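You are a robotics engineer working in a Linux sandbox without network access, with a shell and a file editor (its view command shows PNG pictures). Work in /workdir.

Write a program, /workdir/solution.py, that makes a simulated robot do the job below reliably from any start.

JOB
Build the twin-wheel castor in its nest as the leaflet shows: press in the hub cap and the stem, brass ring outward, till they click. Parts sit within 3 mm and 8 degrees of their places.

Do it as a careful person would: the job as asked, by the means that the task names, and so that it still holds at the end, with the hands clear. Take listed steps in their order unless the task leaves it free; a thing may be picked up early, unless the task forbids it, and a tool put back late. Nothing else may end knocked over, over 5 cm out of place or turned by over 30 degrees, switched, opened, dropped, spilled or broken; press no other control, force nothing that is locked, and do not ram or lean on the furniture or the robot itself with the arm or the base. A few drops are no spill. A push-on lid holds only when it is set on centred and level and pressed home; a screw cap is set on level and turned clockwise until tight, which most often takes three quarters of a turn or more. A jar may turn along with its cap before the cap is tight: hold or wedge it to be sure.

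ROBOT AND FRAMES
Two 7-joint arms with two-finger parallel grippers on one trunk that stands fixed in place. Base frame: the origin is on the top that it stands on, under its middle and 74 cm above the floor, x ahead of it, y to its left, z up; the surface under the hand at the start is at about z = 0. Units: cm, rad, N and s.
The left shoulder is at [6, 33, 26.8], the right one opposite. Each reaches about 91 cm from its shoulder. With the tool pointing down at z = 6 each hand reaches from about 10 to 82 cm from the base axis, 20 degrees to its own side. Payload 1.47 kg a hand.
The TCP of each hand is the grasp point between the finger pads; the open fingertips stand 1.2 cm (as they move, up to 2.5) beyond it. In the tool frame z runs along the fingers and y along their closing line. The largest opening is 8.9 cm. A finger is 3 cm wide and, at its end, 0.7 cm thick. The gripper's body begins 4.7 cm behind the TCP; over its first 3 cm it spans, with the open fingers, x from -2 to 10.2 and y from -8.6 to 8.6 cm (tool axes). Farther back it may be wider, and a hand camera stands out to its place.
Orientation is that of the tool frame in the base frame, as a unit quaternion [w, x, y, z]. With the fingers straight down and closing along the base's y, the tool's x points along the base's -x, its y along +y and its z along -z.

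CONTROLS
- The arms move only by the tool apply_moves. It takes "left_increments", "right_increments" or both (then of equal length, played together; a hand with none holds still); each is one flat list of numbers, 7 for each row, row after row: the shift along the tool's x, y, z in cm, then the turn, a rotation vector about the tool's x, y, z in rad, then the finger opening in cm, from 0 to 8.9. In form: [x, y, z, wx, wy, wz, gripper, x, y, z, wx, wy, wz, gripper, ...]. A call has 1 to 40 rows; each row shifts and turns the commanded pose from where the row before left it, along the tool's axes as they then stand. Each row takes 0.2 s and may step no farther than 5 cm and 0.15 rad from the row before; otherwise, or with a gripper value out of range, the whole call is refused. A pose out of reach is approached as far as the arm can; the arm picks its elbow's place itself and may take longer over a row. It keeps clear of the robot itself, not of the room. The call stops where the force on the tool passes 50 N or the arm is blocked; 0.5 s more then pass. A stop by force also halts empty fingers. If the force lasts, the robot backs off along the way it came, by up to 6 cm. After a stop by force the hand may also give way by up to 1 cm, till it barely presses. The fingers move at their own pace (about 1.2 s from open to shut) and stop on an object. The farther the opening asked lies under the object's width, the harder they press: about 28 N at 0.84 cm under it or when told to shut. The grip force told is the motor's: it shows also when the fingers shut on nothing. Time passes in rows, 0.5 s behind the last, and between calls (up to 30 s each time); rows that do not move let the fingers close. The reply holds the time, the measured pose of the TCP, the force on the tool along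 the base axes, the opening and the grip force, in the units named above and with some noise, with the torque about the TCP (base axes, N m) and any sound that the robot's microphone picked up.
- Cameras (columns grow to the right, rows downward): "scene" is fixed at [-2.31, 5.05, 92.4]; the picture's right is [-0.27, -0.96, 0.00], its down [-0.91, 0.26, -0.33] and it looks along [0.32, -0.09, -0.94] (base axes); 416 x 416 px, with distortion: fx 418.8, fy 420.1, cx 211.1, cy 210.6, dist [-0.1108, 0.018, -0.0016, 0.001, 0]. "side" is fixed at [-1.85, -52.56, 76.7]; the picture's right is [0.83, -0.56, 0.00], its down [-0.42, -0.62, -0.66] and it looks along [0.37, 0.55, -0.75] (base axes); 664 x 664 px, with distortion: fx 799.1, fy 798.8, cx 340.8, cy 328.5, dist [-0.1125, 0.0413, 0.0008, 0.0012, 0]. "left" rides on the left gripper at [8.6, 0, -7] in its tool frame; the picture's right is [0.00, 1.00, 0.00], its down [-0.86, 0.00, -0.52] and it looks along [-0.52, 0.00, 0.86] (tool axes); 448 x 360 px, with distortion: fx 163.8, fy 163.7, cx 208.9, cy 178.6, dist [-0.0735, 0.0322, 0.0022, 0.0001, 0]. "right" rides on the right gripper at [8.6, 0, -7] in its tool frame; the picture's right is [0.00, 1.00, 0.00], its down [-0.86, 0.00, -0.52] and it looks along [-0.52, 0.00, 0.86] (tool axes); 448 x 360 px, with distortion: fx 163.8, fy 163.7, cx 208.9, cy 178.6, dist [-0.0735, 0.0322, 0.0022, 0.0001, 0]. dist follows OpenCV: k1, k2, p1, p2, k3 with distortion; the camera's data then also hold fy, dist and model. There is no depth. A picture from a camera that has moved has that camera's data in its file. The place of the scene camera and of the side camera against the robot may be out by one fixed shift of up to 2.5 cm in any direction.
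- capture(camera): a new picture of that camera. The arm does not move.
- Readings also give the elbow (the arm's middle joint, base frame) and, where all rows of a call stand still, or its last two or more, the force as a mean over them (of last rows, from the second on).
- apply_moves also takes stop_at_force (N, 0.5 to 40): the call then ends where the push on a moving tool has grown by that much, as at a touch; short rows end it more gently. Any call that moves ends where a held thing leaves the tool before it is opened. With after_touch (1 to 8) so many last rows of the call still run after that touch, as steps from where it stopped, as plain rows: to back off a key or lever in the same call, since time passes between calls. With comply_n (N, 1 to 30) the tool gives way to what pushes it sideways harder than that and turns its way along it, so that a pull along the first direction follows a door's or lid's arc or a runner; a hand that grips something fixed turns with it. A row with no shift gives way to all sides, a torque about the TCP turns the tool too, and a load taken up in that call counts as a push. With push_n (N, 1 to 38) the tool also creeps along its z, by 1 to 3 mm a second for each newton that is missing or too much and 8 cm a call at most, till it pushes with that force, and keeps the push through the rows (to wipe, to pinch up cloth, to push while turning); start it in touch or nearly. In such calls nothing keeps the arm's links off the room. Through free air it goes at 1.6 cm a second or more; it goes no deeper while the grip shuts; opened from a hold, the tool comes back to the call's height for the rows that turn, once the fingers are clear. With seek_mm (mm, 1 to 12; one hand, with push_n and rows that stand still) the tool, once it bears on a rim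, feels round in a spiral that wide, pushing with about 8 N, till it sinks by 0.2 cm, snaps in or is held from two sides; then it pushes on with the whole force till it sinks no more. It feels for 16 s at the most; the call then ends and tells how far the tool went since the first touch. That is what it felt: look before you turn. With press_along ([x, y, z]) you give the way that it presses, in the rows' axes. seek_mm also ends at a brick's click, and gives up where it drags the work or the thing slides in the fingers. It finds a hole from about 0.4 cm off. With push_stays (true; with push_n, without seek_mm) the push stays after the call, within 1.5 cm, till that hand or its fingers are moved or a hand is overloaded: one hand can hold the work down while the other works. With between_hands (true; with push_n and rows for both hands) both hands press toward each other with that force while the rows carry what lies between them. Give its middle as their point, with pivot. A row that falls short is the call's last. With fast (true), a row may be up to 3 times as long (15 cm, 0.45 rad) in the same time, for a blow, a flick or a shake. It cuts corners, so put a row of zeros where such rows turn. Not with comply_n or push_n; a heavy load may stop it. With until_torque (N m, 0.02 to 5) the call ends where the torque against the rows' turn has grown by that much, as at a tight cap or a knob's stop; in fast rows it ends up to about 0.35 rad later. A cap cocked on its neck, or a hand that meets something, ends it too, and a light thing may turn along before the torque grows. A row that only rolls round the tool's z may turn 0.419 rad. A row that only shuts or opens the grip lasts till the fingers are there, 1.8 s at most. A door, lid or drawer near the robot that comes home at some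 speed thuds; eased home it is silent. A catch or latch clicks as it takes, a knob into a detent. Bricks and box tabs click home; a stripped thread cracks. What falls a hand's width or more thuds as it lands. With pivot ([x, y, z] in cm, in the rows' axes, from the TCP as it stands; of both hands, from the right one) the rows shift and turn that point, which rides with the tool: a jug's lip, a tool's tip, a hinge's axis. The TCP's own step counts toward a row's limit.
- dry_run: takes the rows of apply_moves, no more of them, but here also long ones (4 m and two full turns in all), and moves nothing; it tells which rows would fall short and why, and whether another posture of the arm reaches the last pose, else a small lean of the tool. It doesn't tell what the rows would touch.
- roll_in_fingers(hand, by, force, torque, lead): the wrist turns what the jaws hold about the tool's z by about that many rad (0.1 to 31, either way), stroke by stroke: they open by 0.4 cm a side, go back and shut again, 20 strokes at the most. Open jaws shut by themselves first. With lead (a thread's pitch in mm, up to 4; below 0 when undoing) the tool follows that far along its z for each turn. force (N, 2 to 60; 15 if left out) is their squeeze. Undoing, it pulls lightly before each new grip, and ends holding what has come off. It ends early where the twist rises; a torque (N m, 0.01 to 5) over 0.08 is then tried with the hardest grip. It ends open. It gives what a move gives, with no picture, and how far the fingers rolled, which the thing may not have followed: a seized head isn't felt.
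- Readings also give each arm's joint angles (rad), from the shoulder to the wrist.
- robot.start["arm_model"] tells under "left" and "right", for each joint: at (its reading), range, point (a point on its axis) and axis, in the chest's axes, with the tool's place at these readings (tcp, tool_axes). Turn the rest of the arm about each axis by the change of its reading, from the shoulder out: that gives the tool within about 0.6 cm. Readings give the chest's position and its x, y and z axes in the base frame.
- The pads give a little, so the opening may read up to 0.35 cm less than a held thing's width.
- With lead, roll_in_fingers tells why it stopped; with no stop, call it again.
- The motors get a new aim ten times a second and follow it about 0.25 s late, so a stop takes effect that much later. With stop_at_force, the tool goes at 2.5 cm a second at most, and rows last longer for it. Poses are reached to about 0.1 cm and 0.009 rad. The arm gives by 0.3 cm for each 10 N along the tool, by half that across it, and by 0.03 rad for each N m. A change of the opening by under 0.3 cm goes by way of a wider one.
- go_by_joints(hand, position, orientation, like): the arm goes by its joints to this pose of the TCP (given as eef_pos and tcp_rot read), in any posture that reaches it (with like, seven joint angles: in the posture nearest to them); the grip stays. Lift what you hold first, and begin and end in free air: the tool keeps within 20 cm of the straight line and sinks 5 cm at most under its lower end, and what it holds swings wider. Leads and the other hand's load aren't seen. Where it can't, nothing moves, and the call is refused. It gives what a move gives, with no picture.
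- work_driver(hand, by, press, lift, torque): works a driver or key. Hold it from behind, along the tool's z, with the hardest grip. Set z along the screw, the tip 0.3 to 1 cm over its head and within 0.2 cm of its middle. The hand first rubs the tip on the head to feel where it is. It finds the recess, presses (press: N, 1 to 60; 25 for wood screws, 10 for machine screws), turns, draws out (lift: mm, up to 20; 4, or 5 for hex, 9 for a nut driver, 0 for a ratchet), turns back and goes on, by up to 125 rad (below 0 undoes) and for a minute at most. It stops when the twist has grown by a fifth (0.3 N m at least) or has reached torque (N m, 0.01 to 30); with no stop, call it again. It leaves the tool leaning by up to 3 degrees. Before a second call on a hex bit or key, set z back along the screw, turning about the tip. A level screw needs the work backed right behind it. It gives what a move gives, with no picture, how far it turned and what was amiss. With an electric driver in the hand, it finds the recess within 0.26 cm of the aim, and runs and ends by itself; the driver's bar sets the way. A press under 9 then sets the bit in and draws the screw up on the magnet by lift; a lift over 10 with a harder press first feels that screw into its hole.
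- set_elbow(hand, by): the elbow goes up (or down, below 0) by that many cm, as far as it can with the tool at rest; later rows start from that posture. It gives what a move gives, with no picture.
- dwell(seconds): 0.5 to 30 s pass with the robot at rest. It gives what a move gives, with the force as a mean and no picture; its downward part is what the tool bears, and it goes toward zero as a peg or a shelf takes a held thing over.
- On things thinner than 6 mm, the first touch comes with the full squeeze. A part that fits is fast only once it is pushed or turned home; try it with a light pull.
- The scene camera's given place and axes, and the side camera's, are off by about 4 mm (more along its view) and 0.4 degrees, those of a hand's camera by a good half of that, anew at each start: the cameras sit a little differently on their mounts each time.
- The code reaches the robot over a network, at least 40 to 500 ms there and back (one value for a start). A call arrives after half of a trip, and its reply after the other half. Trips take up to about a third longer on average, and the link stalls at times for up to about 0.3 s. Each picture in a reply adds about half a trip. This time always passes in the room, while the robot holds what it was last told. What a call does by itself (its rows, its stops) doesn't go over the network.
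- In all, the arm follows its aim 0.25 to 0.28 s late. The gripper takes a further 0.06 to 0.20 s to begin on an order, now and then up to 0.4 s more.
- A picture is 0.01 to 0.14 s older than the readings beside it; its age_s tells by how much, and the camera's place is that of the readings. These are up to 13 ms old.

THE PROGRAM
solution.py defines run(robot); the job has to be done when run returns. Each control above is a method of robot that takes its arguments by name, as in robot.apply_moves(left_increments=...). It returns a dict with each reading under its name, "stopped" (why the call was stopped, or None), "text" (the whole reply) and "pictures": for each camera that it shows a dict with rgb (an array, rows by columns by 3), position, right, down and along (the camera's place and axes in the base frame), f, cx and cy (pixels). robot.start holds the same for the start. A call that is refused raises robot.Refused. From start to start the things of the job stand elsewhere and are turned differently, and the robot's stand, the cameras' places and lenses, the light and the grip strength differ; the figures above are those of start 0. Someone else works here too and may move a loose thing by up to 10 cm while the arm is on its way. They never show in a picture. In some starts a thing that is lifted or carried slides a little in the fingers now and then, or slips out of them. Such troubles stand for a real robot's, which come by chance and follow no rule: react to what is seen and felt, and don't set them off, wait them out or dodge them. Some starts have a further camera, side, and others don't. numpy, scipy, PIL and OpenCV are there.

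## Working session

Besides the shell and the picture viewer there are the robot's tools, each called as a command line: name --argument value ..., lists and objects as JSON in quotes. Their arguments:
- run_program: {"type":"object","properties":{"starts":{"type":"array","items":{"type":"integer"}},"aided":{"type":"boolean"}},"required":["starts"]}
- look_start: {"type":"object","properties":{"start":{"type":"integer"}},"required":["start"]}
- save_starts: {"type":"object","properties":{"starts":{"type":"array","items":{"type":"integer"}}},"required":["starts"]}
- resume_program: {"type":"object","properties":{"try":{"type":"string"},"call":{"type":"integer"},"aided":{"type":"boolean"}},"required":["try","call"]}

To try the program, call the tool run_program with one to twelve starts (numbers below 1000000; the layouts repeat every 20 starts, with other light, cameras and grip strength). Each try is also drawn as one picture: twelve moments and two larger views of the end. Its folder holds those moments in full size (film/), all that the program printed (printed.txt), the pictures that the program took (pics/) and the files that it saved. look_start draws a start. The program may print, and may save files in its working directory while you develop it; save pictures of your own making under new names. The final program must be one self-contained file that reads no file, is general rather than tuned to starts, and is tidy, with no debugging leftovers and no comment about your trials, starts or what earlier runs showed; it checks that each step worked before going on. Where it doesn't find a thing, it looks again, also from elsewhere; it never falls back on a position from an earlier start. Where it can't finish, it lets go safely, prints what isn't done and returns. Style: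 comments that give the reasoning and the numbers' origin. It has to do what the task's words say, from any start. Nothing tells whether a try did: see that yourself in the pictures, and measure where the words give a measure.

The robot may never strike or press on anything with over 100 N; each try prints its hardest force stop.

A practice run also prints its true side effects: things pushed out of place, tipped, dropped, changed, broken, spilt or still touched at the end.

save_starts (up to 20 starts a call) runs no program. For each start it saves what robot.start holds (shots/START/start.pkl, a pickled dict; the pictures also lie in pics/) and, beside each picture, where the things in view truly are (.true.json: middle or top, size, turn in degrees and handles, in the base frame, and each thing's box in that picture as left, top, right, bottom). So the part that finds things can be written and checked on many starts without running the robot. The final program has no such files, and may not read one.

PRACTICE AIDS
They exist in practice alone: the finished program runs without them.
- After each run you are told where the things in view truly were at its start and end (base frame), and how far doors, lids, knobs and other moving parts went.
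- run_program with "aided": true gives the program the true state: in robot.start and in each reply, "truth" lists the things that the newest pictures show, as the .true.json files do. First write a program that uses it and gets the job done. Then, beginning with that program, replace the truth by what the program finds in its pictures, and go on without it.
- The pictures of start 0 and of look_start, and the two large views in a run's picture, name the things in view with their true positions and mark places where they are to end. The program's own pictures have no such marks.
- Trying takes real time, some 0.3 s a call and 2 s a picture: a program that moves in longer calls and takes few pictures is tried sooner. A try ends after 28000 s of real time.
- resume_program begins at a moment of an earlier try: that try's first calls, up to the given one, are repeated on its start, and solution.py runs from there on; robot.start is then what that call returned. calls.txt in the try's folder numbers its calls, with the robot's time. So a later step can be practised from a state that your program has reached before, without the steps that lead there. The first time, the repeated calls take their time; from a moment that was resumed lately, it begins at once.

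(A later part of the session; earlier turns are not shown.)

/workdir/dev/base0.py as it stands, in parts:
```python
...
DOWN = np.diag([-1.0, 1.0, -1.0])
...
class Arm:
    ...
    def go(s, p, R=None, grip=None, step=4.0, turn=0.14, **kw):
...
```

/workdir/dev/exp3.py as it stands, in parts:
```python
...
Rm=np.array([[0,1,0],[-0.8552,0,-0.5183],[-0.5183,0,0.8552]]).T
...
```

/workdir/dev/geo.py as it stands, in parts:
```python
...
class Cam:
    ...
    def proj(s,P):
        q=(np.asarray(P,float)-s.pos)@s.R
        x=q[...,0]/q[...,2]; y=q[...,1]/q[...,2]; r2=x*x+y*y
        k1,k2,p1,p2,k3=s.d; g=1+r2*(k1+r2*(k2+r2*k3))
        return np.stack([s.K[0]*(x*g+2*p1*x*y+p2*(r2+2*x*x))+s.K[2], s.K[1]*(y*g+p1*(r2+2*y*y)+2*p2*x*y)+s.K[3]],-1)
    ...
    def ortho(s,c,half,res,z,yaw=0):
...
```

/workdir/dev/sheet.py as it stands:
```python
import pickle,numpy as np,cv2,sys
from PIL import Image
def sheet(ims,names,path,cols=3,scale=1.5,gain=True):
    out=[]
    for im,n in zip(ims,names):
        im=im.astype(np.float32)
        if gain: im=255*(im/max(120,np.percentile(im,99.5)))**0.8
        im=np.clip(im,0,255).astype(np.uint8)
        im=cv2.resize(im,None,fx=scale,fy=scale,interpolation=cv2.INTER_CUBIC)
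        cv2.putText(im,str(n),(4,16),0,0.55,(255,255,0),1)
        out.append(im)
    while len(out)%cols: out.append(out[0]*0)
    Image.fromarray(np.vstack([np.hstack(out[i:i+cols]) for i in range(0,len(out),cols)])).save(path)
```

```bash
cd /workdir; grep -v -e '^left_' -e '^chest' runs/005_start0/printed.txt | cut -c1-170
```

```text
left go [30. 35. 30.] at [29.93 35.1  30.17] rot err [-0.006 -0.002 -0.002] F [ 0.  -0.8  0. ] w 8.87 stop None [] 2.3
right go [ 35. -15.  15.] at [ 35.01 -14.91  15.06] rot err [-0.006  0.    -0.002] F [-0.1  0.   0. ] w 8.89 stop None [] 4.2
dwell [ 35.   -14.92  15.03] [1.456, -0.503, -0.876, 2.588, -0.475, 0.948, -2.204]
dwell [ 35.   -14.93  15.03] [1.456, -0.503, -0.876, 2.588, -0.475, 0.948, -2.204]
dwell [ 35.   -14.92  15.03] [1.456, -0.503, -0.876, 2.588, -0.475, 0.948, -2.204]
dwell [ 35.   -14.93  15.03] [1.456, -0.503, -0.876, 2.588, -0.475, 0.948, -2.206]
right go [ 35.   -15.07  14.97] at [ 34.95 -15.02  15.02] rot err [0. 0. 0.] F [0.4 0.  0.7] w 8.89 stop None [] 9.6
right go [ 35.05 -15.05  14.95] at [ 35.04 -15.04  14.93] rot err [0. 0. 0.] F [0.8 0.3 0.5] w 8.89 stop None [] 10.5
right go [ 35.01 -15.01  15.02] at [ 35.04 -15.05  14.93] rot err [0. 0. 0.] F [-0.2  0.4 -0.4] w 8.89 stop None [] 11.4
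right go [ 34.97 -14.96  15.09] at [ 34.96 -14.95  15.07] rot err [ 0.     0.    -0.002] F [ 0.4  0.7 -0.4] w 8.89 stop None [] 12.2
small steps
right go [ 35.   -14.96  15.09] at [ 35.07 -14.98  15.05] rot err [0. 0. 0.] F [ 0.4 -0.6  0.6] w 8.89 stop None [] 13.1
right go [ 35.03 -14.96  15.09] at [ 35.07 -14.97  15.16] rot err [ 0.     0.    -0.002] F [ 0.3 -0.4 -1.6] w 8.89 stop None [] 14.0
right go [ 35.06 -14.96  15.09] at [ 35.07 -14.97  15.15] rot err [0. 0. 0.] F [0.1 0.2 0.2] w 8.89 stop None [] 14.9
right go [ 35.09 -14.96  15.09] at [ 35.07 -14.97  15.15] rot err [0. 0. 0.] F [0.3 0.8 0.2] w 8.89 stop None [] 15.7
right go [ 35.12 -14.96  15.09] at [ 35.19 -14.89  15.16] rot err [0. 0. 0.] F [ 0.6 -0.6  0.7] w 8.89 stop None [] 16.6
right go [ 35.15 -14.96  15.09] at [ 35.18 -14.89  15.15] rot err [0. 0. 0.] F [-0.9  0.6 -0.6] w 8.89 stop None [] 17.5
right go [ 35.18 -14.96  15.09] at [ 35.2  -14.87  15.01] rot err [0. 0. 0.] F [ 0.8  0.4 -0.1] w 8.89 stop None [] 18.3
right go [ 35.21 -14.96  15.09] at [ 35.22 -14.87  15.03] rot err [0. 0. 0.] F [ 0.1 -0.8 -0.6] w 8.89 stop None [] 19.2
right go [ 35.18 -14.96  15.09] at [ 35.22 -14.87  15.03] rot err [0. 0. 0.] F [-1.1  0.4  0.2] w 8.89 stop None [] 20.1
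right go [ 35.15 -14.96  15.09] at [ 35.22 -14.87  15.03] rot err [0. 0. 0.] F [ 0.9 -0.1  0.2] w 8.89 stop None [] 20.9
right go [ 35.12 -14.96  15.09] at [ 35.16 -14.98  15.03] rot err [0. 0. 0.] F [0.5 0.2 0.1] w 8.89 stop None [] 21.8
right go [ 35.09 -14.96  15.09] at [ 35.11 -14.86  15.01] rot err [0. 0. 0.] F [ 0.1 -0.7 -0.3] w 8.89 stop None [] 22.7
right go [ 35.06 -14.96  15.09] at [ 35.11 -14.87  15.01] rot err [0. 0. 0.] F [-0.2  0.8  0.4] w 8.89 stop None [] 23.6
right go [ 35.03 -14.96  15.09] at [ 35.07 -14.94  15.01] rot err [0. 0. 0.] F [ 0.2 -0.5 -0.7] w 8.89 stop None [] 24.4
right go [ 35.   -14.96  15.09] at [ 35.08 -14.93  15.01] rot err [0. 0. 0.] F [-0.4  0.2 -0.6] w 8.89 stop None [] 25.3
right go [ 34.97 -14.96  15.09] at [ 34.97 -14.93  15.12] rot err [0. 0. 0.] F [ 0.8 -0.6 -0.3] w 8.89 stop None [] 26.2
right go [ 34.97 -14.93  15.09] at [ 34.98 -14.85  15.02] rot err [0. 0. 0.] F [-0.6  0.  -0.6] w 8.89 stop None [] 27.0
right go [ 34.97 -14.9   15.09] at [ 35.05 -14.76  15.17] rot err [ 0.     0.    -0.002] F [ 0.1 -0.2 -0.3] w 8.89 stop None [] 27.9
right go [ 34.97 -14.87  15.09] at [ 34.94 -14.75  15.15] rot err [0. 0. 0.] F [ 0.2 -0.5  0.4] w 8.89 stop None [] 28.8
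right go [ 34.97 -14.84  15.09] at [ 34.95 -14.75  15.16] rot err [0. 0. 0.] F [-0.1  0.3  0.3] w 8.89 stop None [] 29.6
right go [ 34.97 -14.81  15.09] at [ 34.95 -14.75  15.16] rot err [0. 0. 0.] F [0.8 0.5 0.1] w 8.89 stop None [] 30.5
right go [ 34.97 -14.84  15.09] at [ 34.91 -14.85  15.14] rot err [ 0.     0.    -0.002] F [-0.4 -0.2  0.7] w 8.89 stop None [] 31.4
right go [ 34.97 -14.87  15.09] at [ 35.02 -14.86  15.13] rot err [0. 0. 0.] F [-0.3 -0.7 -0.8] w 8.89 stop None [] 32.2
right go [ 34.97 -14.9   15.09] at [ 35.01 -14.87  15.12] rot err [0. 0. 0.] F [ 0.4  0.4 -0.5] w 8.89 stop None [] 33.1
right go [ 34.97 -14.93  15.09] at [ 34.99 -14.95  15.13] rot err [0. 0. 0.] F [-0.1  0.4 -0.2] w 8.89 stop None [] 34.0
right go [ 34.97 -14.96  15.09] at [ 35.   -14.95  15.13] rot err [0. 0. 0.] F [-0.5 -0.5 -0.4] w 8.89 stop None [] 34.9
descents
right go [ 34.97 -14.96  14.59] at [ 34.94 -15.06  14.54] rot err [0. 0. 0.] F [-0.8 -0.9  0.6] w 8.89 stop None [] 35.7
right go [ 34.97 -14.96  14.09] at [ 34.96 -15.06  14.03] rot err [ 0.     0.    -0.002] F [ 0.2  0.4 -0.4] w 8.89 stop None [] 36.6
right go [ 34.97 -14.96  13.59] at [ 34.8  -15.04  13.5 ] rot err [-0.002  0.    -0.002] F [0.4 0.7 0.3] w 8.89 stop None [] 37.5
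right go [ 34.97 -14.96  13.09] at [ 34.86 -15.    12.94] rot err [0. 0. 0.] F [ 0.   0.  -0.2] w 8.89 stop None [] 38.3
right go [ 34.97 -14.96  12.59] at [ 34.89 -15.    12.45] rot err [ 0.     0.    -0.002] F [ 0.2 -0.2 -0.3] w 8.89 stop None [] 39.2
right go [ 34.97 -14.96  12.09] at [ 34.94 -14.81  11.97] rot err [-0.002  0.    -0.002] F [-0.3  1.1 -0.3] w 8.89 stop None [] 40.1
right go [ 34.97 -14.96  11.59] at [ 34.97 -14.96  11.57] rot err [0. 0. 0.] F [0.3 0.1 0. ] w 8.89 stop None [] 40.9
right go [ 34.97 -14.96  11.09] at [ 34.91 -14.99  11.04] rot err [ 0.     0.    -0.002] F [-0.5 -0.3  0.1] w 8.89 stop None [] 41.8
right go [38.1 -3.5  9. ] at [38.   -3.37  8.99] rot err [-0.004  0.    -0.002] F [-0.2  0.5 -0.3] w 8.89 stop None [] 43.3
   cap nest_0_0_4_16 [37.97 -3.42  8.99] cam-tcp(base) [-0.022 -0.077  0.198] [0.0001 0.0002 0.0003]
right go [35.98 -3.5   9.36] at [35.91 -3.5   9.24] rot err [ 0.0056 -0.0006  0.003 ] F [ 0.6 -0.1  0.1] w 8.89 stop None [] 47.1
   cap nest_0_20_8_13 [35.93 -3.48  9.28] cam-tcp(base) [-0.038 -0.106  0.192] [0.0037 0.0011 0.0048]
right go [36.75 -0.25  9.  ] at [36.8  -0.23  8.98] rot err [-0.0018 -0.0008  0.0023] F [ 0.3 -0.2  0. ] w 8.89 stop None [] 51.9
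   cap nest_45_0_4_16 [36.78 -0.25  8.94] cam-tcp(base) [-0.036 -0.053  0.182] [-0.0017  0.0014  0.0012]
right go [35.25 -1.75  9.36] at [35.27 -1.76  9.2 ] rot err [ 0.0004  0.0036 -0.0039] F [-1.1  0.2  0.4] w 8.89 stop None [] 57.1
   cap nest_45_20_8_13 [35.4  -1.7   9.24] cam-tcp(base) [-0.03  -0.112  0.241] [-0.0004  0.0013 -0.0024]
right go [33.5  1.1  9. ] at [33.6   1.27  9.06] rot err [ 0.0057 -0.      0.    ] F [ 0.1  0.5 -0.4] w 8.89 stop None [] 61.7
   cap nest_90_0_4_16 [33.62  1.25  9.05] cam-tcp(base) [-0.087 -0.075  0.2  ] [ 0.0022 -0.0025 -0.0019]
right go [33.5  -1.02  9.36] at [33.52 -0.9   9.42] rot err [ 0.0005 -0.0002  0.0014] F [ 0.1 -0.2  0.2] w 8.89 stop None [] 65.5
   cap nest_90_20_8_13 [33.53 -0.9   9.4 ] cam-tcp(base) [-0.048 -0.096  0.211] [-0.0031  0.0003  0.0026]
right go [30.25 -0.25  9.  ] at [33.39 -0.85  9.42] rot err [ 0.3228  0.1337 -0.7577] F [-0.3 -0.6 -1. ] w 8.89 stop None [] 68.9
   cap nest_135_0_4_16 [33.38 -0.87  9.38] cam-tcp(base) [-0.073 -0.104  0.188] [ 0.319   0.1299 -0.7566]
right go [31.75 -1.75  9.36] at [33.38 -0.88  9.37] rot err [ 4.00e-04 -7.00e-03 -7.65e-01] F [ 0.5  0.6 -0.3] w 8.89 stop None [] 72.3
   cap nest_135_20_8_13 [33.38 -0.88  9.37] cam-tcp(base) [-0.066 -0.112  0.206] [-0.001  -0.0093 -0.7648]
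right go [33.5  1.1  9. ] at [ 3.655e+01 -2.000e-02  8.970e+00] rot err [ 0.0014 -0.0072 -0.7697] F [-0.3  1.   0.4] w 8.89 stop None [] 76.9
   cap nest_90_0_4_16 [ 3.656e+01 -2.000e-02  8.980e+00] cam-tcp(base) [-0.077 -0.095  0.195] [-4.000e-04 -5.500e-03 -7.671e-01]
right go [33.5  -1.02  9.36] at [35.28 -1.61  9.38] rot err [ 0.0022 -0.0066 -0.7726] F [ 0.2 -0.5 -0.1] w 8.89 stop None [] 80.7
   cap nest_90_20_8_13 [35.3  -1.62  9.37] cam-tcp(base) [-0.064 -0.083  0.194] [-2.000e-04 -5.900e-03 -7.707e-01]
right go [38.1 -3.5  9. ] at [36.67 -6.49  9.07] rot err [ 0.002  -0.002  -0.7707] F [-1.7  0.5 -0.2] w 8.89 stop None [] 86.3
   cap nest_0_0_4_16 [36.67 -6.47  9.07] cam-tcp(base) [-0.027 -0.112  0.185] [ 0.0035 -0.0021 -0.7655]
right go [35.98 -3.5   9.36] at [35.2  -5.1   9.39] rot err [ 0.0025 -0.0044 -0.7701] F [0.1 0.6 0.4] w 8.89 stop None [] 90.2
   cap nest_0_20_8_13 [35.17 -5.08  9.41] cam-tcp(base) [-0.05  -0.123  0.195] [ 0.0042 -0.0019 -0.7676]
right go [36.75 -6.75  9.  ] at [33.52 -8.01  9.09] rot err [-0.0012 -0.0084 -0.7741] F [ 0.6 -0.1 -0.1] w 8.89 stop None [] 94.7
   cap nest_-45_0_4_16 [33.55 -8.    9.08] cam-tcp(base) [-0.054 -0.152  0.17 ] [ 1.000e-04 -9.200e-03 -7.717e-01]
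right go [35.25 -5.25  9.36] at [33.46 -6.    9.3 ] rot err [-0.0018 -0.0045 -0.7719] F [ 0.3  0.5 -0.7] w 8.89 stop None [] 98.7
   cap nest_-45_20_8_13 [33.46 -6.01  9.3 ] cam-tcp(base) [-0.023 -0.118  0.194] [ 7.000e-04 -4.000e-03 -7.709e-01]
right go [33.5 -8.1  9. ] at [30.16 -6.58  8.93] rot err [-0.0029 -0.0029 -0.7715] F [-0.5 -0.3 -0.3] w 8.89 stop None [] 103.3
   cap nest_-90_0_4_16 [30.14 -6.6   8.89] cam-tcp(base) [-0.061 -0.114  0.165] [-0.0018 -0.0031 -0.7683]
right go [33.5  -5.98  9.36] at [31.76 -5.08  9.36] rot err [-0.0036 -0.0063 -0.7704] F [0.2 0.  0.2] w 8.89 stop None [] 107.1
   cap nest_-90_20_8_13 [31.76 -5.09  9.34] cam-tcp(base) [-0.056 -0.132  0.165] [ 0.0016 -0.0088 -0.7706]
right go [ 30. -12.  12.] at [24.96 -6.93 11.82] rot err [-0.0041 -0.0062 -0.7714] F [ 0.3  0.  -0.7] w 8.89 stop None [] 112.7
right go [ 24. -12.   4.] at [20.6  -3.05  3.72] rot err [-0.0062 -0.0062 -0.767 ] F [ 0.8  1.1 -0.3] w 1.08 stop None [] 114.0
right go [ 24. -12.   4.] at [20.59 -3.04  3.75] rot err [ 0.     -0.0062 -0.7688] F [ 0.5  0.2 -0.2] w 0.0 stop None [] 114.9
right go [ 24. -12.   4.] at [20.6  -3.04  3.75] rot err [ 0.     -0.0062 -0.7688] F [ 0.  -0.3 -0.6] w 0.0 stop None [] 115.8
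   cap shut [20.59 -3.04  3.75] cam-tcp(base) [-0.008 -0.128  0.163] [ 5.000e-04 -5.700e-03 -7.683e-01]
right go [ 24. -12.   0.] at [20.67 -2.87  2.45] rot err [ 0.     -0.0062 -0.7688] F [-0.7  0.2  0.8] w 0.0 stop stopped in row 19 (right hand): the force on the tool cha
time_s: 121.5
right_eef_pos: [20.67, -2.87, 2.45]
right_tcp_rot: [0.003, 0.375, 0.927, 0.0]
right_wrist_force: [-0.7, 0.2, 0.8]
right_wrist_torque: [-0.01, 0.03, -0.03]
right_width: 0.0
right_finger_force: 22.4
right_joint angles: [-0.527, 1.573, 1.583, 2.601, -1.564, 1.585, -0.298]
right_elbow: [34.06, -43.18, 26.99]
right joints allow a turn about the tool's z of: [3.316, -2.618]
stopped in row 19 (right hand): the force on the tool changed by as much as was asked; the commanded pose now lies on the row's line, as far along as the tool got
time_s: 122.7
right_eef_pos: [20.67, -2.86, 2.45]
right_tcp_rot: [0.003, 0.375, 0.927, 0.0]
right_wrist_force: [-0.1, -0.3, 0.4]
right_mean force: [-0.04, -0.27, 0.63]
right_wrist_torque: [0.01, 0.04, -0.02]
right_width: 0.0
right_finger_force: 22.9
right_joint angles: [-0.527, 1.573, 1.583, 2.601, -1.564, 1.585, -0.298]
right_elbow: [34.06, -43.18, 26.99]
zero row [20.67 -2.86  2.45] [-0.4 -0.1  0.1]
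up 2 [20.62 -3.    4.36] [ 0.4 -0.5  0.9]
right go [ 24. -12.   4.] at [ 24.12 -11.76   4.24] rot err [0.0015 0.0037 0.    ] F [-0.6  0.1  0.9] w 2.01 stop None [] 125.7
   cap open2.0 [ 24.16 -11.74   4.23] cam-tcp(base) [-0.029 -0.133  0.188] [-0.0006  0.0011  0.0006]
right go [ 24. -12.   0.] at [ 24.14 -11.86   2.56] rot err [-0.0019  0.0008 -0.    ] F [0.5 0.8 0.2] w 2.01 stop stopped in row 17 (right hand): the force on the tool ch
up 2 [ 23.96 -11.88   4.62] [0.4 0.6 0.5]
right go [ 24. -12.   4.] at [ 24.09 -12.01   3.98] rot err [-0.0019  0.0008 -0.    ] F [-0.7 -0.4 -0.1] w 4.99 stop None [] 135.7
   cap open5.0 [ 24.09 -12.01   3.98] cam-tcp(base) [-0.033 -0.108  0.18 ] [-0.0004  0.0006  0.001 ]
right go [ 24. -12.   0.] at [ 24.19 -12.05   2.3 ] rot err [-0.0019  0.0008 -0.    ] F [-0.1  0.2  0.4] w 4.99 stop stopped in row 20 (right hand): the force on the tool
up 2 [ 24.05 -11.93   4.42] [ 0.2  0.1 -0.2]
right go [ 24. -12.   4.] at [ 24.04 -12.03   4.  ] rot err [-0.0019  0.0008 -0.    ] F [ 0.5  0.3 -0.1] w 8.89 stop None [] 146.1
   cap open8.9 [ 24.04 -12.02   4.  ] cam-tcp(base) [-0.018 -0.125  0.18 ] [-0.0004  0.0005  0.0015]
right go [ 24. -12.   0.] at [ 24.09 -12.14   2.34] rot err [-0.0026 -0.0011  0.0018] F [ 0.2 -0.6  0.7] w 8.89 stop stopped in row 19 (right hand): the force on the tool
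up 2 [ 24.01 -12.09   4.42] [-0.7 -0.6  0.3]
right go [ 30. -30.  20.] at [ 30.36 -29.89  19.81] rot err [0.0007 0.0019 0.0026] F [0.1 0.  0.6] w 8.89 stop None [] 157.0
```

```bash
cd /workdir; python3 - <<'E'
import sys; sys.path.insert(0,'dev')
from geo import *
from sheet import *
sh=pickle.load(open('runs/005_start0/shots.pkl','rb'))
ims=[];nm=[]
for n,s,r,d in sh[:16]:
    c=Cam(r['pictures'][s]); ims.append(c.ortho([33.5,-3.5],8,24,1.0)); nm.append(n)
sheet(ims[:6]+ims[10:],nm[:6]+nm[10:],'v/a.png',4,1.0)
sheet([r['pictures'][s]['rgb'] for n,s,r,d in sh[16:]],[x[0] for x in sh[16:]],'v/b.png',4,1.0)
E
```

```text
(no output)
```

View /workdir/v/a.png

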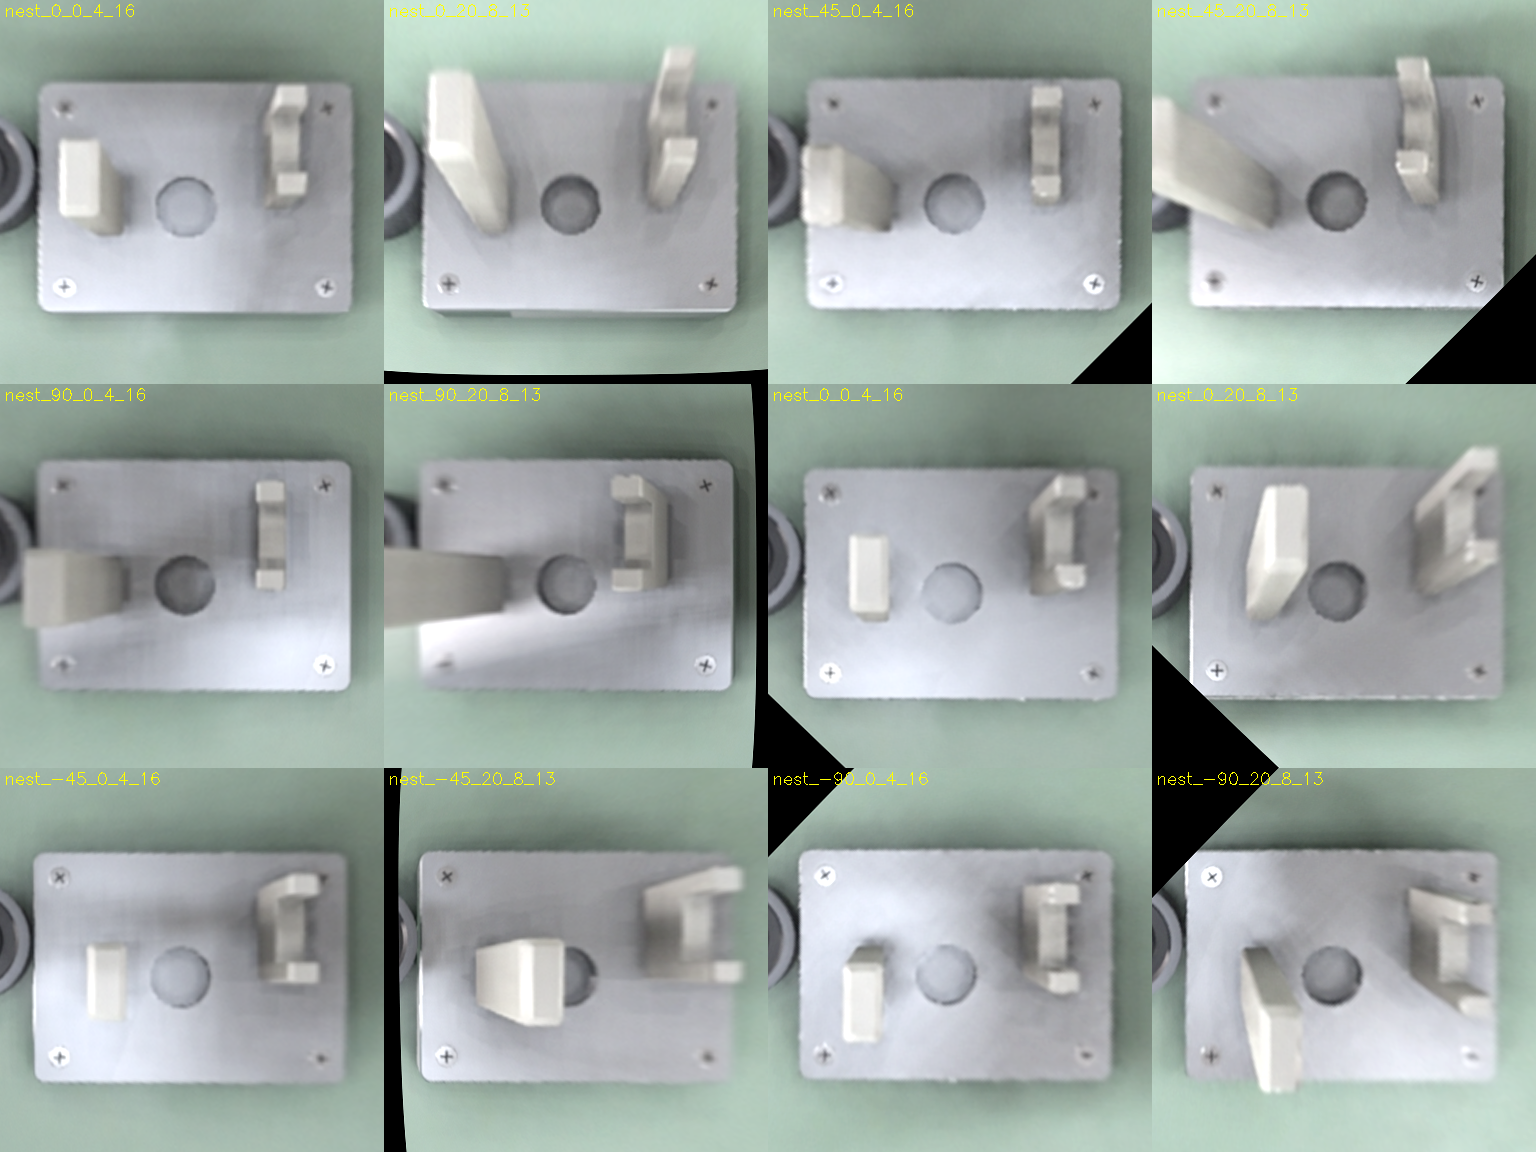

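View /workdir/v/b.png

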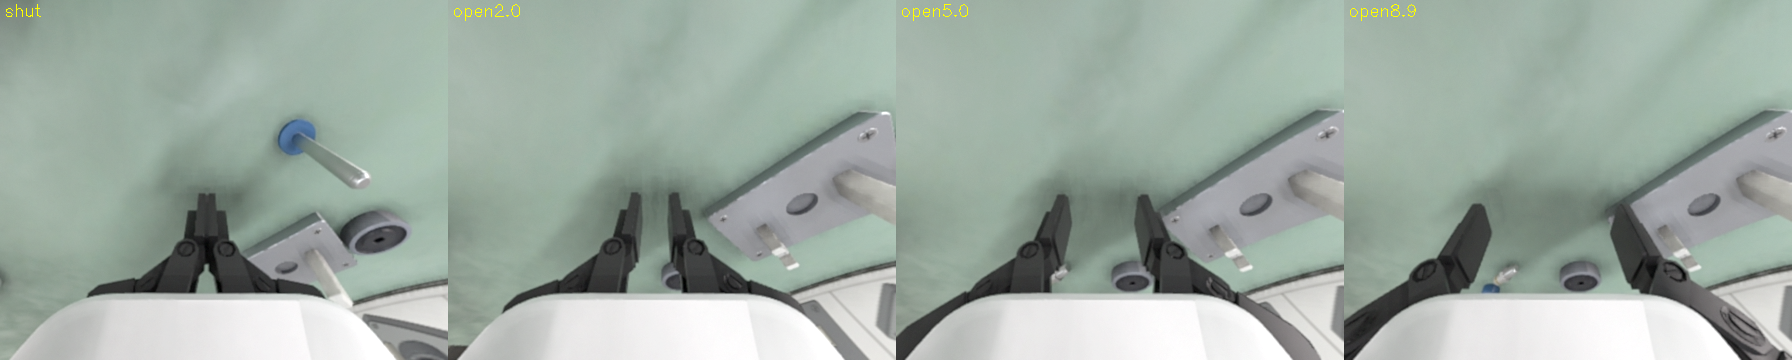

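```bash
cd /workdir; cat > dev/ba0.py <<'E'
import sys; sys.path.insert(0,'dev')
from geo import *
from sheet import *
from scipy.optimize import least_squares
from scipy import ndimage as ndi
sh=pickle.load(open('runs/005_start0/shots.pkl','rb'))[:16]
pics=[r['pictures'][s] for n,s,r,d in sh]
reads=[np.array(d['right_eef_pos']) for n,s,r,d in sh]
def Rz(a): return Rot.from_rotvec([0,0,a]).as_matrix()
# screw crosses by dark centroid in the rectified picture
obs=[]
S0=np.array([[3.75,5.5],[3.75,-5.5],[-3.75,5.5],[-3.75,-5.5]])+[33.3,-3.55]
res=24
def cross(c,p):
    o=c.ortho(p,0.75,res,1.0).astype(np.float32).mean(2)
    dog=ndi.gaussian_filter(o,5)-ndi.gaussian_filter(o,2.2)
    i,j=np.unravel_index(np.argmax(dog[6:-6,6:-6]),dog[6:-6,6:-6].shape); i+=6;j+=6
    di=0.5*(dog[i-1,j]-dog[i+1,j])/(dog[i-1,j]-2*dog[i,j]+dog[i+1,j]); dj=0.5*(dog[i,j-1]-dog[i,j+1])/(dog[i,j-1]-2*dog[i,j]+dog[i,j+1])
    g=lambda k:-(-0.75+(k+0.5)/res)
    return np.array([p[0]+g(i+di),p[1]+g(j+dj),1.0]),dog[i,j]
corr=np.zeros(6); P=np.c_[S0,np.ones(4)]
for it in range(3):
    obs=[]
    for k,p in enumerate(pics):
        c=Cam(p,corr)
        for m in range(4):
            q,sc=cross(c,P[m]); uv=c.proj(q)
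            if sc>4 and 5<uv[0]<443 and 5<uv[1]<200: obs.append((k,m,uv))
    def f(x):
        cs=[Cam(p,x[:6]) for p in pics]
        Q=x[6:].reshape(4,3)
        return np.concatenate([cs[k].proj(Q[m])-uv for k,m,uv in obs])
    r=least_squares(f,np.r_[corr,P.ravel()],loss='cauchy',f_scale=0.3)
    corr=r.x[:6];P=r.x[6:].reshape(4,3)
    e=np.linalg.norm(r.fun.reshape(-1,2),axis=1)
    print(len(obs),np.round(corr,4),np.median(e),np.percentile(e,80)); print(np.round(P,3))
cov=np.linalg.inv(r.jac.T@r.jac)*0.2**2; print(np.sqrt(np.diag(cov)).round(4))
for k in range(16): print(sh[k][0],[np.round(r.fun.reshape(-1,2)[i],2) for i,o in enumerate(obs) if o[0]==k])
np.save('dev/corr0r.npy',corr)
E
python3 dev/ba0.py
```

```text
64 [ 0.0976  0.2053 -0.4006 -0.0047  0.0049 -0.0019] 0.22840179414091683 0.3845185126338883
[[37.109  2.002  1.376]
 [37.128 -9.01   1.369]
 [29.569  1.981  1.356]
 [29.585 -9.025  1.36 ]]
63 [ 0.098   0.21   -0.4323 -0.0048  0.005  -0.0022] 0.22698747327415872 0.3712232340144526
[[37.118  2.017  1.364]
 [37.138 -9.023  1.364]
 [29.556  1.994  1.341]
 [29.577 -9.04   1.352]]
63 [ 0.0987  0.211  -0.4238 -0.0047  0.0049 -0.0022] 0.22204923503101892 0.3733180772572604
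[[37.116  2.013  1.366]
 [37.136 -9.019  1.366]
 [29.558  1.99   1.344]
 [29.58  -9.036  1.354]]
[0.0342 0.0567 0.1869 0.0016 0.0032 0.0042 0.0626 0.0766 0.0296 0.0558
 0.0826 0.0316 0.057  0.0827 0.0335 0.0647 0.0777 0.0323]
nest_0_0_4_16 [array([-0.19,  0.27]), array([0.08, 0.21]), array([-0.18, -0.  ]), array([-0.29, -0.06])]
nest_0_20_8_13 [array([0.38, 0.01]), array([-0.04,  0.4 ]), array([ 0.03, -0.06])]
nest_45_0_4_16 [array([ 0.11, -0.03]), array([-0.18, -0.13]), array([-0.17, -0.17]), array([-0.09, -0.39])]
nest_45_20_8_13 [array([ 0.18, -0.13]), array([ 0.14, -0.23]), array([-0.22, -0.21]), array([ 0.42, -0.06])]
nest_90_0_4_16 [array([ 0.04, -0.13]), array([-0.03, -0.04]), array([-0.09,  0.06]), array([-0.15, -0.03])]
nest_90_20_8_13 [array([ 0.29, -0.02]), array([0.36, 0.03]), array([0.1 , 0.24]), array([0.6 , 0.07])]
nest_135_0_4_16 [array([-0.34, -0.05]), array([-0.38, -0.  ]), array([-0.24, -0.12]), array([-0.2 ,  0.03])]
nest_135_20_8_13 [array([ 0.01, -0.07]), array([-0.01,  0.02]), array([0.09, 0.11]), array([-0.19,  0.08])]
nest_90_0_4_16 [array([0.31, 0.19]), array([0.06, 0.23]), array([0.13, 0.13]), array([0.29, 0.28])]
nest_90_20_8_13 [array([ 0.74, -0.03]), array([-0.23, -0.15]), array([-0.83, -0.14]), array([-0.04, -0.13])]
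nest_0_0_4_16 [array([-0.06,  0.02]), array([0.05, 0.05]), array([-0.12,  0.07]), array([ 0.1 , -0.01])]
nest_0_20_8_13 [array([0.08, 0.08]), array([ 0.1 , -0.07]), array([ 0.32, -0.23]), array([-0. , -0.1])]
nest_-45_0_4_16 [array([ 0.24, -0.03]), array([ 0.23, -0.38]), array([-0.  , -0.35]), array([0.5 , 0.08])]
nest_-45_20_8_13 [array([-0.09,  0.15]), array([-3.77,  3.64]), array([-0.14,  0.07]), array([0.12, 0.09])]
nest_-90_0_4_16 [array([ 0.11, -0.07]), array([0.03, 0.19]), array([0., 0.]), array([0.21, 0.04])]
nest_-90_20_8_13 [array([-0.21, -0.05]), array([-0.22,  0.27]), array([-0.06,  0.14]), array([0.03, 0.17])]
```

```bash
cd /workdir; cat >> dev/ba0.py <<'E'
print('fixed dims')
S=np.array([[3.75,5.5,0],[3.75,-5.5,0],[-3.75,5.5,0],[-3.75,-5.5,0]])
for mode in ('cam','read'):
    def cams(x):
        cs=[]
        for p,rd in zip(pics,reads):
            p=dict(p)
            if mode=='read':
                c=Cam(p); Rm=np.array([[0,1,0],[-0.8552,0,-0.5183],[-0.5183,0,0.8552]]).T
                p['position']=rd+c.R@Rm.T@np.array([8.6,0,-7.])
            cs.append(Cam(p,x[:6]))
        return cs
    def f(x):
        cs=cams(x); Q=S@Rz(x[9]).T+x[6:9]
        return np.concatenate([cs[k].proj(Q[m])-uv for k,m,uv in obs])
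    r=least_squares(f,np.r_[corr,33.3,-3.5,1.2,0],loss='cauchy',f_scale=0.3)
    e=np.linalg.norm(r.fun.reshape(-1,2),axis=1)
    print(mode,r.x.round(4),np.median(e),np.percentile(e,80))
    cov=np.linalg.inv(r.jac.T@r.jac)*0.2**2; print(np.sqrt(np.diag(cov)).round(4))
    if mode=='cam': np.save('dev/corr0r.npy',r.x)
E
python3 dev/ba0.py | tail -5
python3 - <<'E'
import sys; sys.path.insert(0,'dev')
from geo import *
from sheet import *
x=np.load('dev/corr0r.npy')
sh=pickle.load(open('runs/005_start0/shots.pkl','rb'))[:16]+[t+(0,) for t in pickle.load(open('runs/004_start0/shots.pkl','rb'))[7:15]]
st=[]
for n,s,r,d in sh:
    c=Cam(r['pictures'][s],x); o=c.ortho(x[6:8],7.5,60,x[8],x[9]).astype(float); o[o.sum(2)==0]=np.nan; st.append(o)
m=np.nanmedian(st,0); m=np.nan_to_num(m); m=np.clip((m-50)*2,0,255).astype(np.uint8)
for k in range(-7,8):
    v=int(450-k*60); m[v,::4]=(255,0,0); m[::4,v]=(255,0,0)
Image.fromarray(m).save('v/a.png')
E
```

```text
  3.00000e-04  3.33469e+01 -3.51210e+00  1.36260e+00  4.00000e-04] 0.265943520722326 0.4218403807250218
[0.0376 0.0351 0.0125 0.0016 0.0034 0.0042 0.0033 0.0029 0.0197 0.0052]
read [ 7.62000e-02  2.21700e-01 -3.89700e-01 -5.60000e-03  7.40000e-03
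 -3.20000e-03  3.33998e+01 -3.40480e+00  1.21290e+00  4.70000e-03] 0.291939029284721 0.40024600540404454
[0.0353 0.0319 0.0128 0.0015 0.0034 0.0043 0.0034 0.003  0.0188 0.0053]
```

View /workdir/v/a.png

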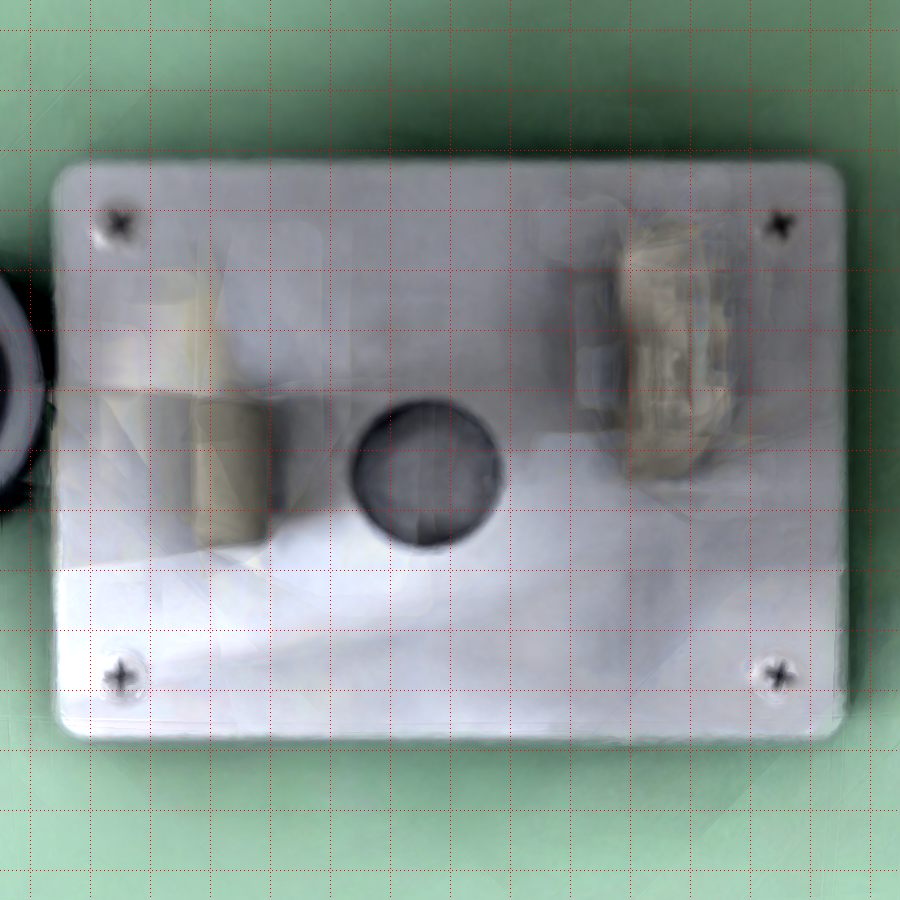

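```bash
cd /workdir; python3 - <<'E'
import sys; sys.path.insert(0,'dev')
from geo import *
from sheet import *
x=np.load('dev/corr0r.npy')
sh=pickle.load(open('runs/005_start0/shots.pkl','rb'))[:16]+[t+(0,) for t in pickle.load(open('runs/004_start0/shots.pkl','rb'))[7:15]]
def Rz(a): return Rot.from_rotvec([0,0,a]).as_matrix()
pk=x[6:9]+Rz(x[9])@[-0.4,0.38,0]
print(pk)
def med(c,half,z,res=50):
    st=[]
    for n,s,r,d in sh:
        cam=Cam(r['pictures'][s],x); o=cam.ortho(pk[:2]+c,half,res,x[8]+z,x[9]).astype(float); o[o.sum(2)==0]=np.nan; st.append(o)
    m=np.nan_to_num(np.nanmedian(st,0)); m=np.clip((m-60)*1.8,0,255).astype(np.uint8)
    for k in range(-int(half),int(half)+1):
        v=int(half*res-k*res); m[v,::4]=(255,0,0); m[::4,v]=(255,0,0)
    return m
ims=[];nm=[]
for z in (3.2,3.6,3.9,4.2,4.5,4.8): ims.append(med(np.array([0,3]),2.8,z)); nm.append(f'post {z} c(0,3)')
for z in (1.2,1.5,1.8,2.2,2.5,2.8): ims.append(med(np.array([2,-4]),2.8,z)); nm.append(f'cradle {z} c(2,-4)')
sheet(ims,nm,'v/a.png',6,1.0,False)
E
```

```text
[32.94671784 -3.13225979  1.36259788]
```

View /workdir/v/a.png

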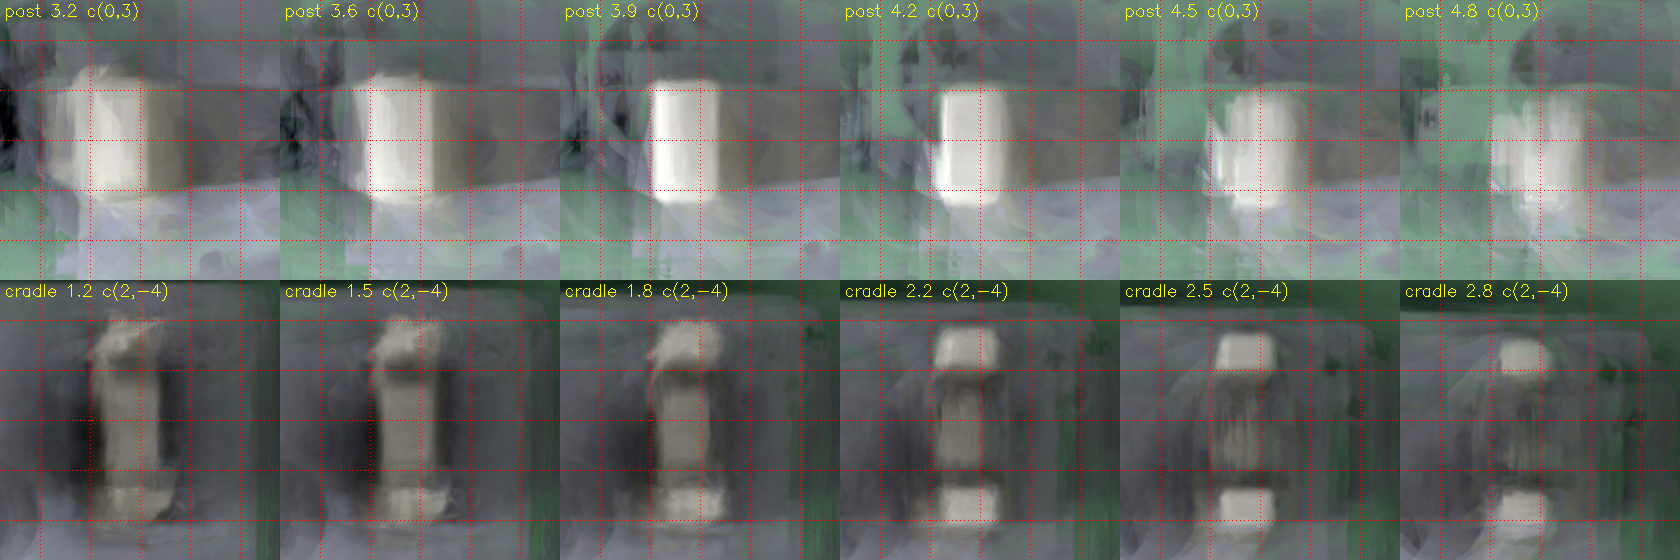

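```bash
cd /workdir; python3 - <<'E'
import sys; sys.path.insert(0,'dev')
from geo import *
from sheet import *
x=np.load('dev/corr0r.npy')
sh={n:(s,r) for n,s,r in pickle.load(open('runs/004_start0/shots.pkl','rb'))}
def o(n,c,half,res,z,yaw=0,corr=None):
    s,r=sh[n]; cam=Cam(r['pictures'][s],corr); m=cam.ortho(c,half,res,z,yaw).astype(float)
    m=np.clip(255*(m/np.percentile(m,99.5))**0.7,0,255).astype(np.uint8)
    for k in range(-int(half),int(half)+1):
        v=int(half*res-k*res); 
        if 0<=v<len(m): m[v,::4]=(255,0,0); m[::4,v]=(255,0,0)
    return m
ims=[o('fork_45_0_1_11',[32.5,16.7],4,75,1.85,np.radians(22)),o('fork_0_25_6_7.5',[32.5,16.7],4,75,1.85,np.radians(22)),o('fork_0_0_0_11',[32.5,16.7],4,75,1.85,np.radians(22)),
 o('wheel_-20_0_0_10.5',[35.05,-18],3,100,1.65,0,x),o('stem_0_25_2_7.0',[28.55,-24.2],3,100,0.85,np.radians(3),x),o('stem_0_0_0_10.5',[28.55,-24.2],3,100,0.85,np.radians(3),x)]
sheet(ims,list('abcdef'),'v/a.png',3,1.0,False)
E
```

```text
(no output)
```

View /workdir/v/a.png

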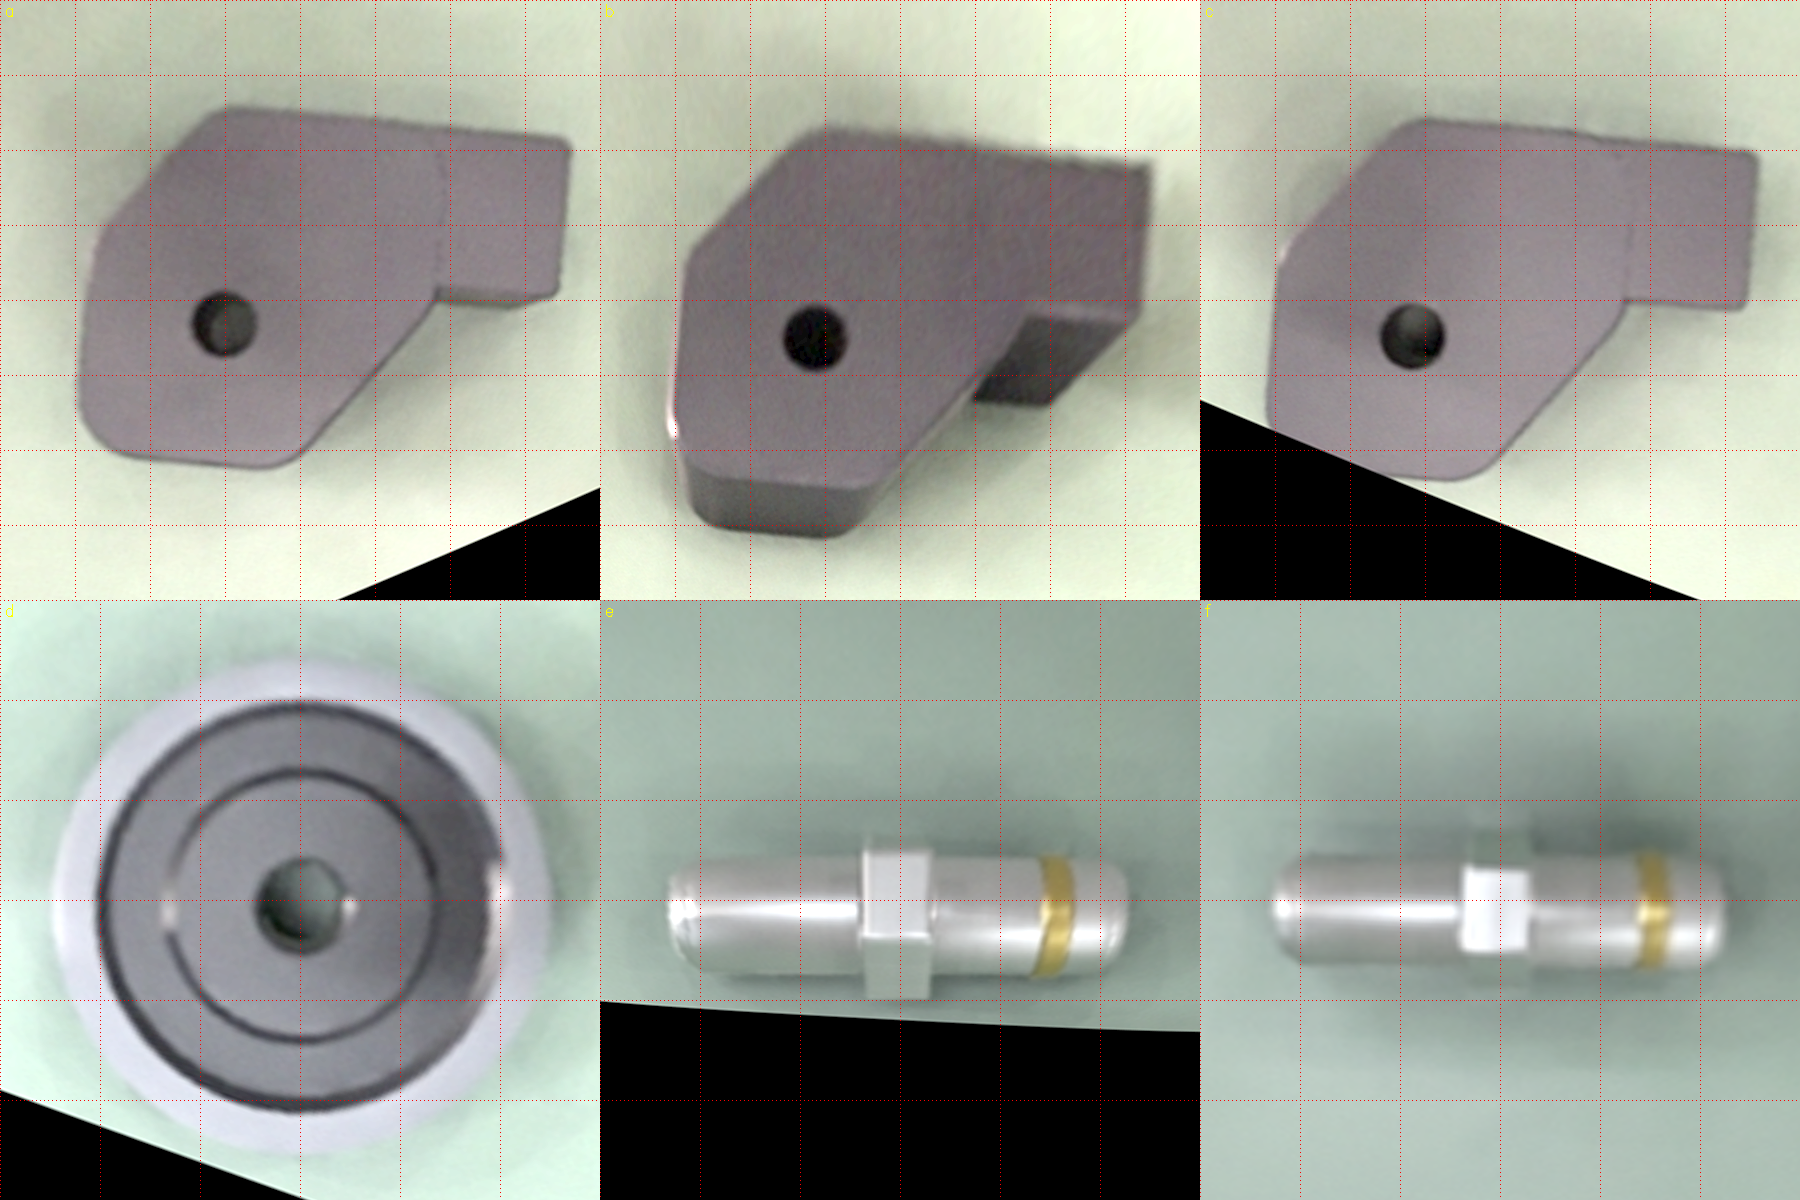

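```bash
cd /workdir; cat > dev/exp4.py <<'E'
def run(robot):
    L, R = Arm(robot,'left'), Arm(robot,'right')
    shots=[]
    for a,y in ((L,24),(R,-20)):
        a.go([a.cp[0],a.cp[1],max(a.cp[2],31)])
    for a,y in ((R,-17),(L,21)):
        a.go([27,y,29],DOWN)
    robot.dwell(seconds=0.5)
    for c in ('left','right'):
        r=robot.capture(camera=c); shots.append((c,r['pictures'][c],r.get('truth')))
    r=robot.dry_run(left_increments=[0,0,0,0,0,3.0,8.9]); print(r['text']); print(r.keys())
    r=robot.dry_run(left_increments=[20,-21,20,0,0,0,8.9]); print(r['text'])
    pickle.dump(shots,open('shots.pkl','wb'))
E
cat dev/base0.py dev/exp4.py > solution.py
```

```text
(no output)
```

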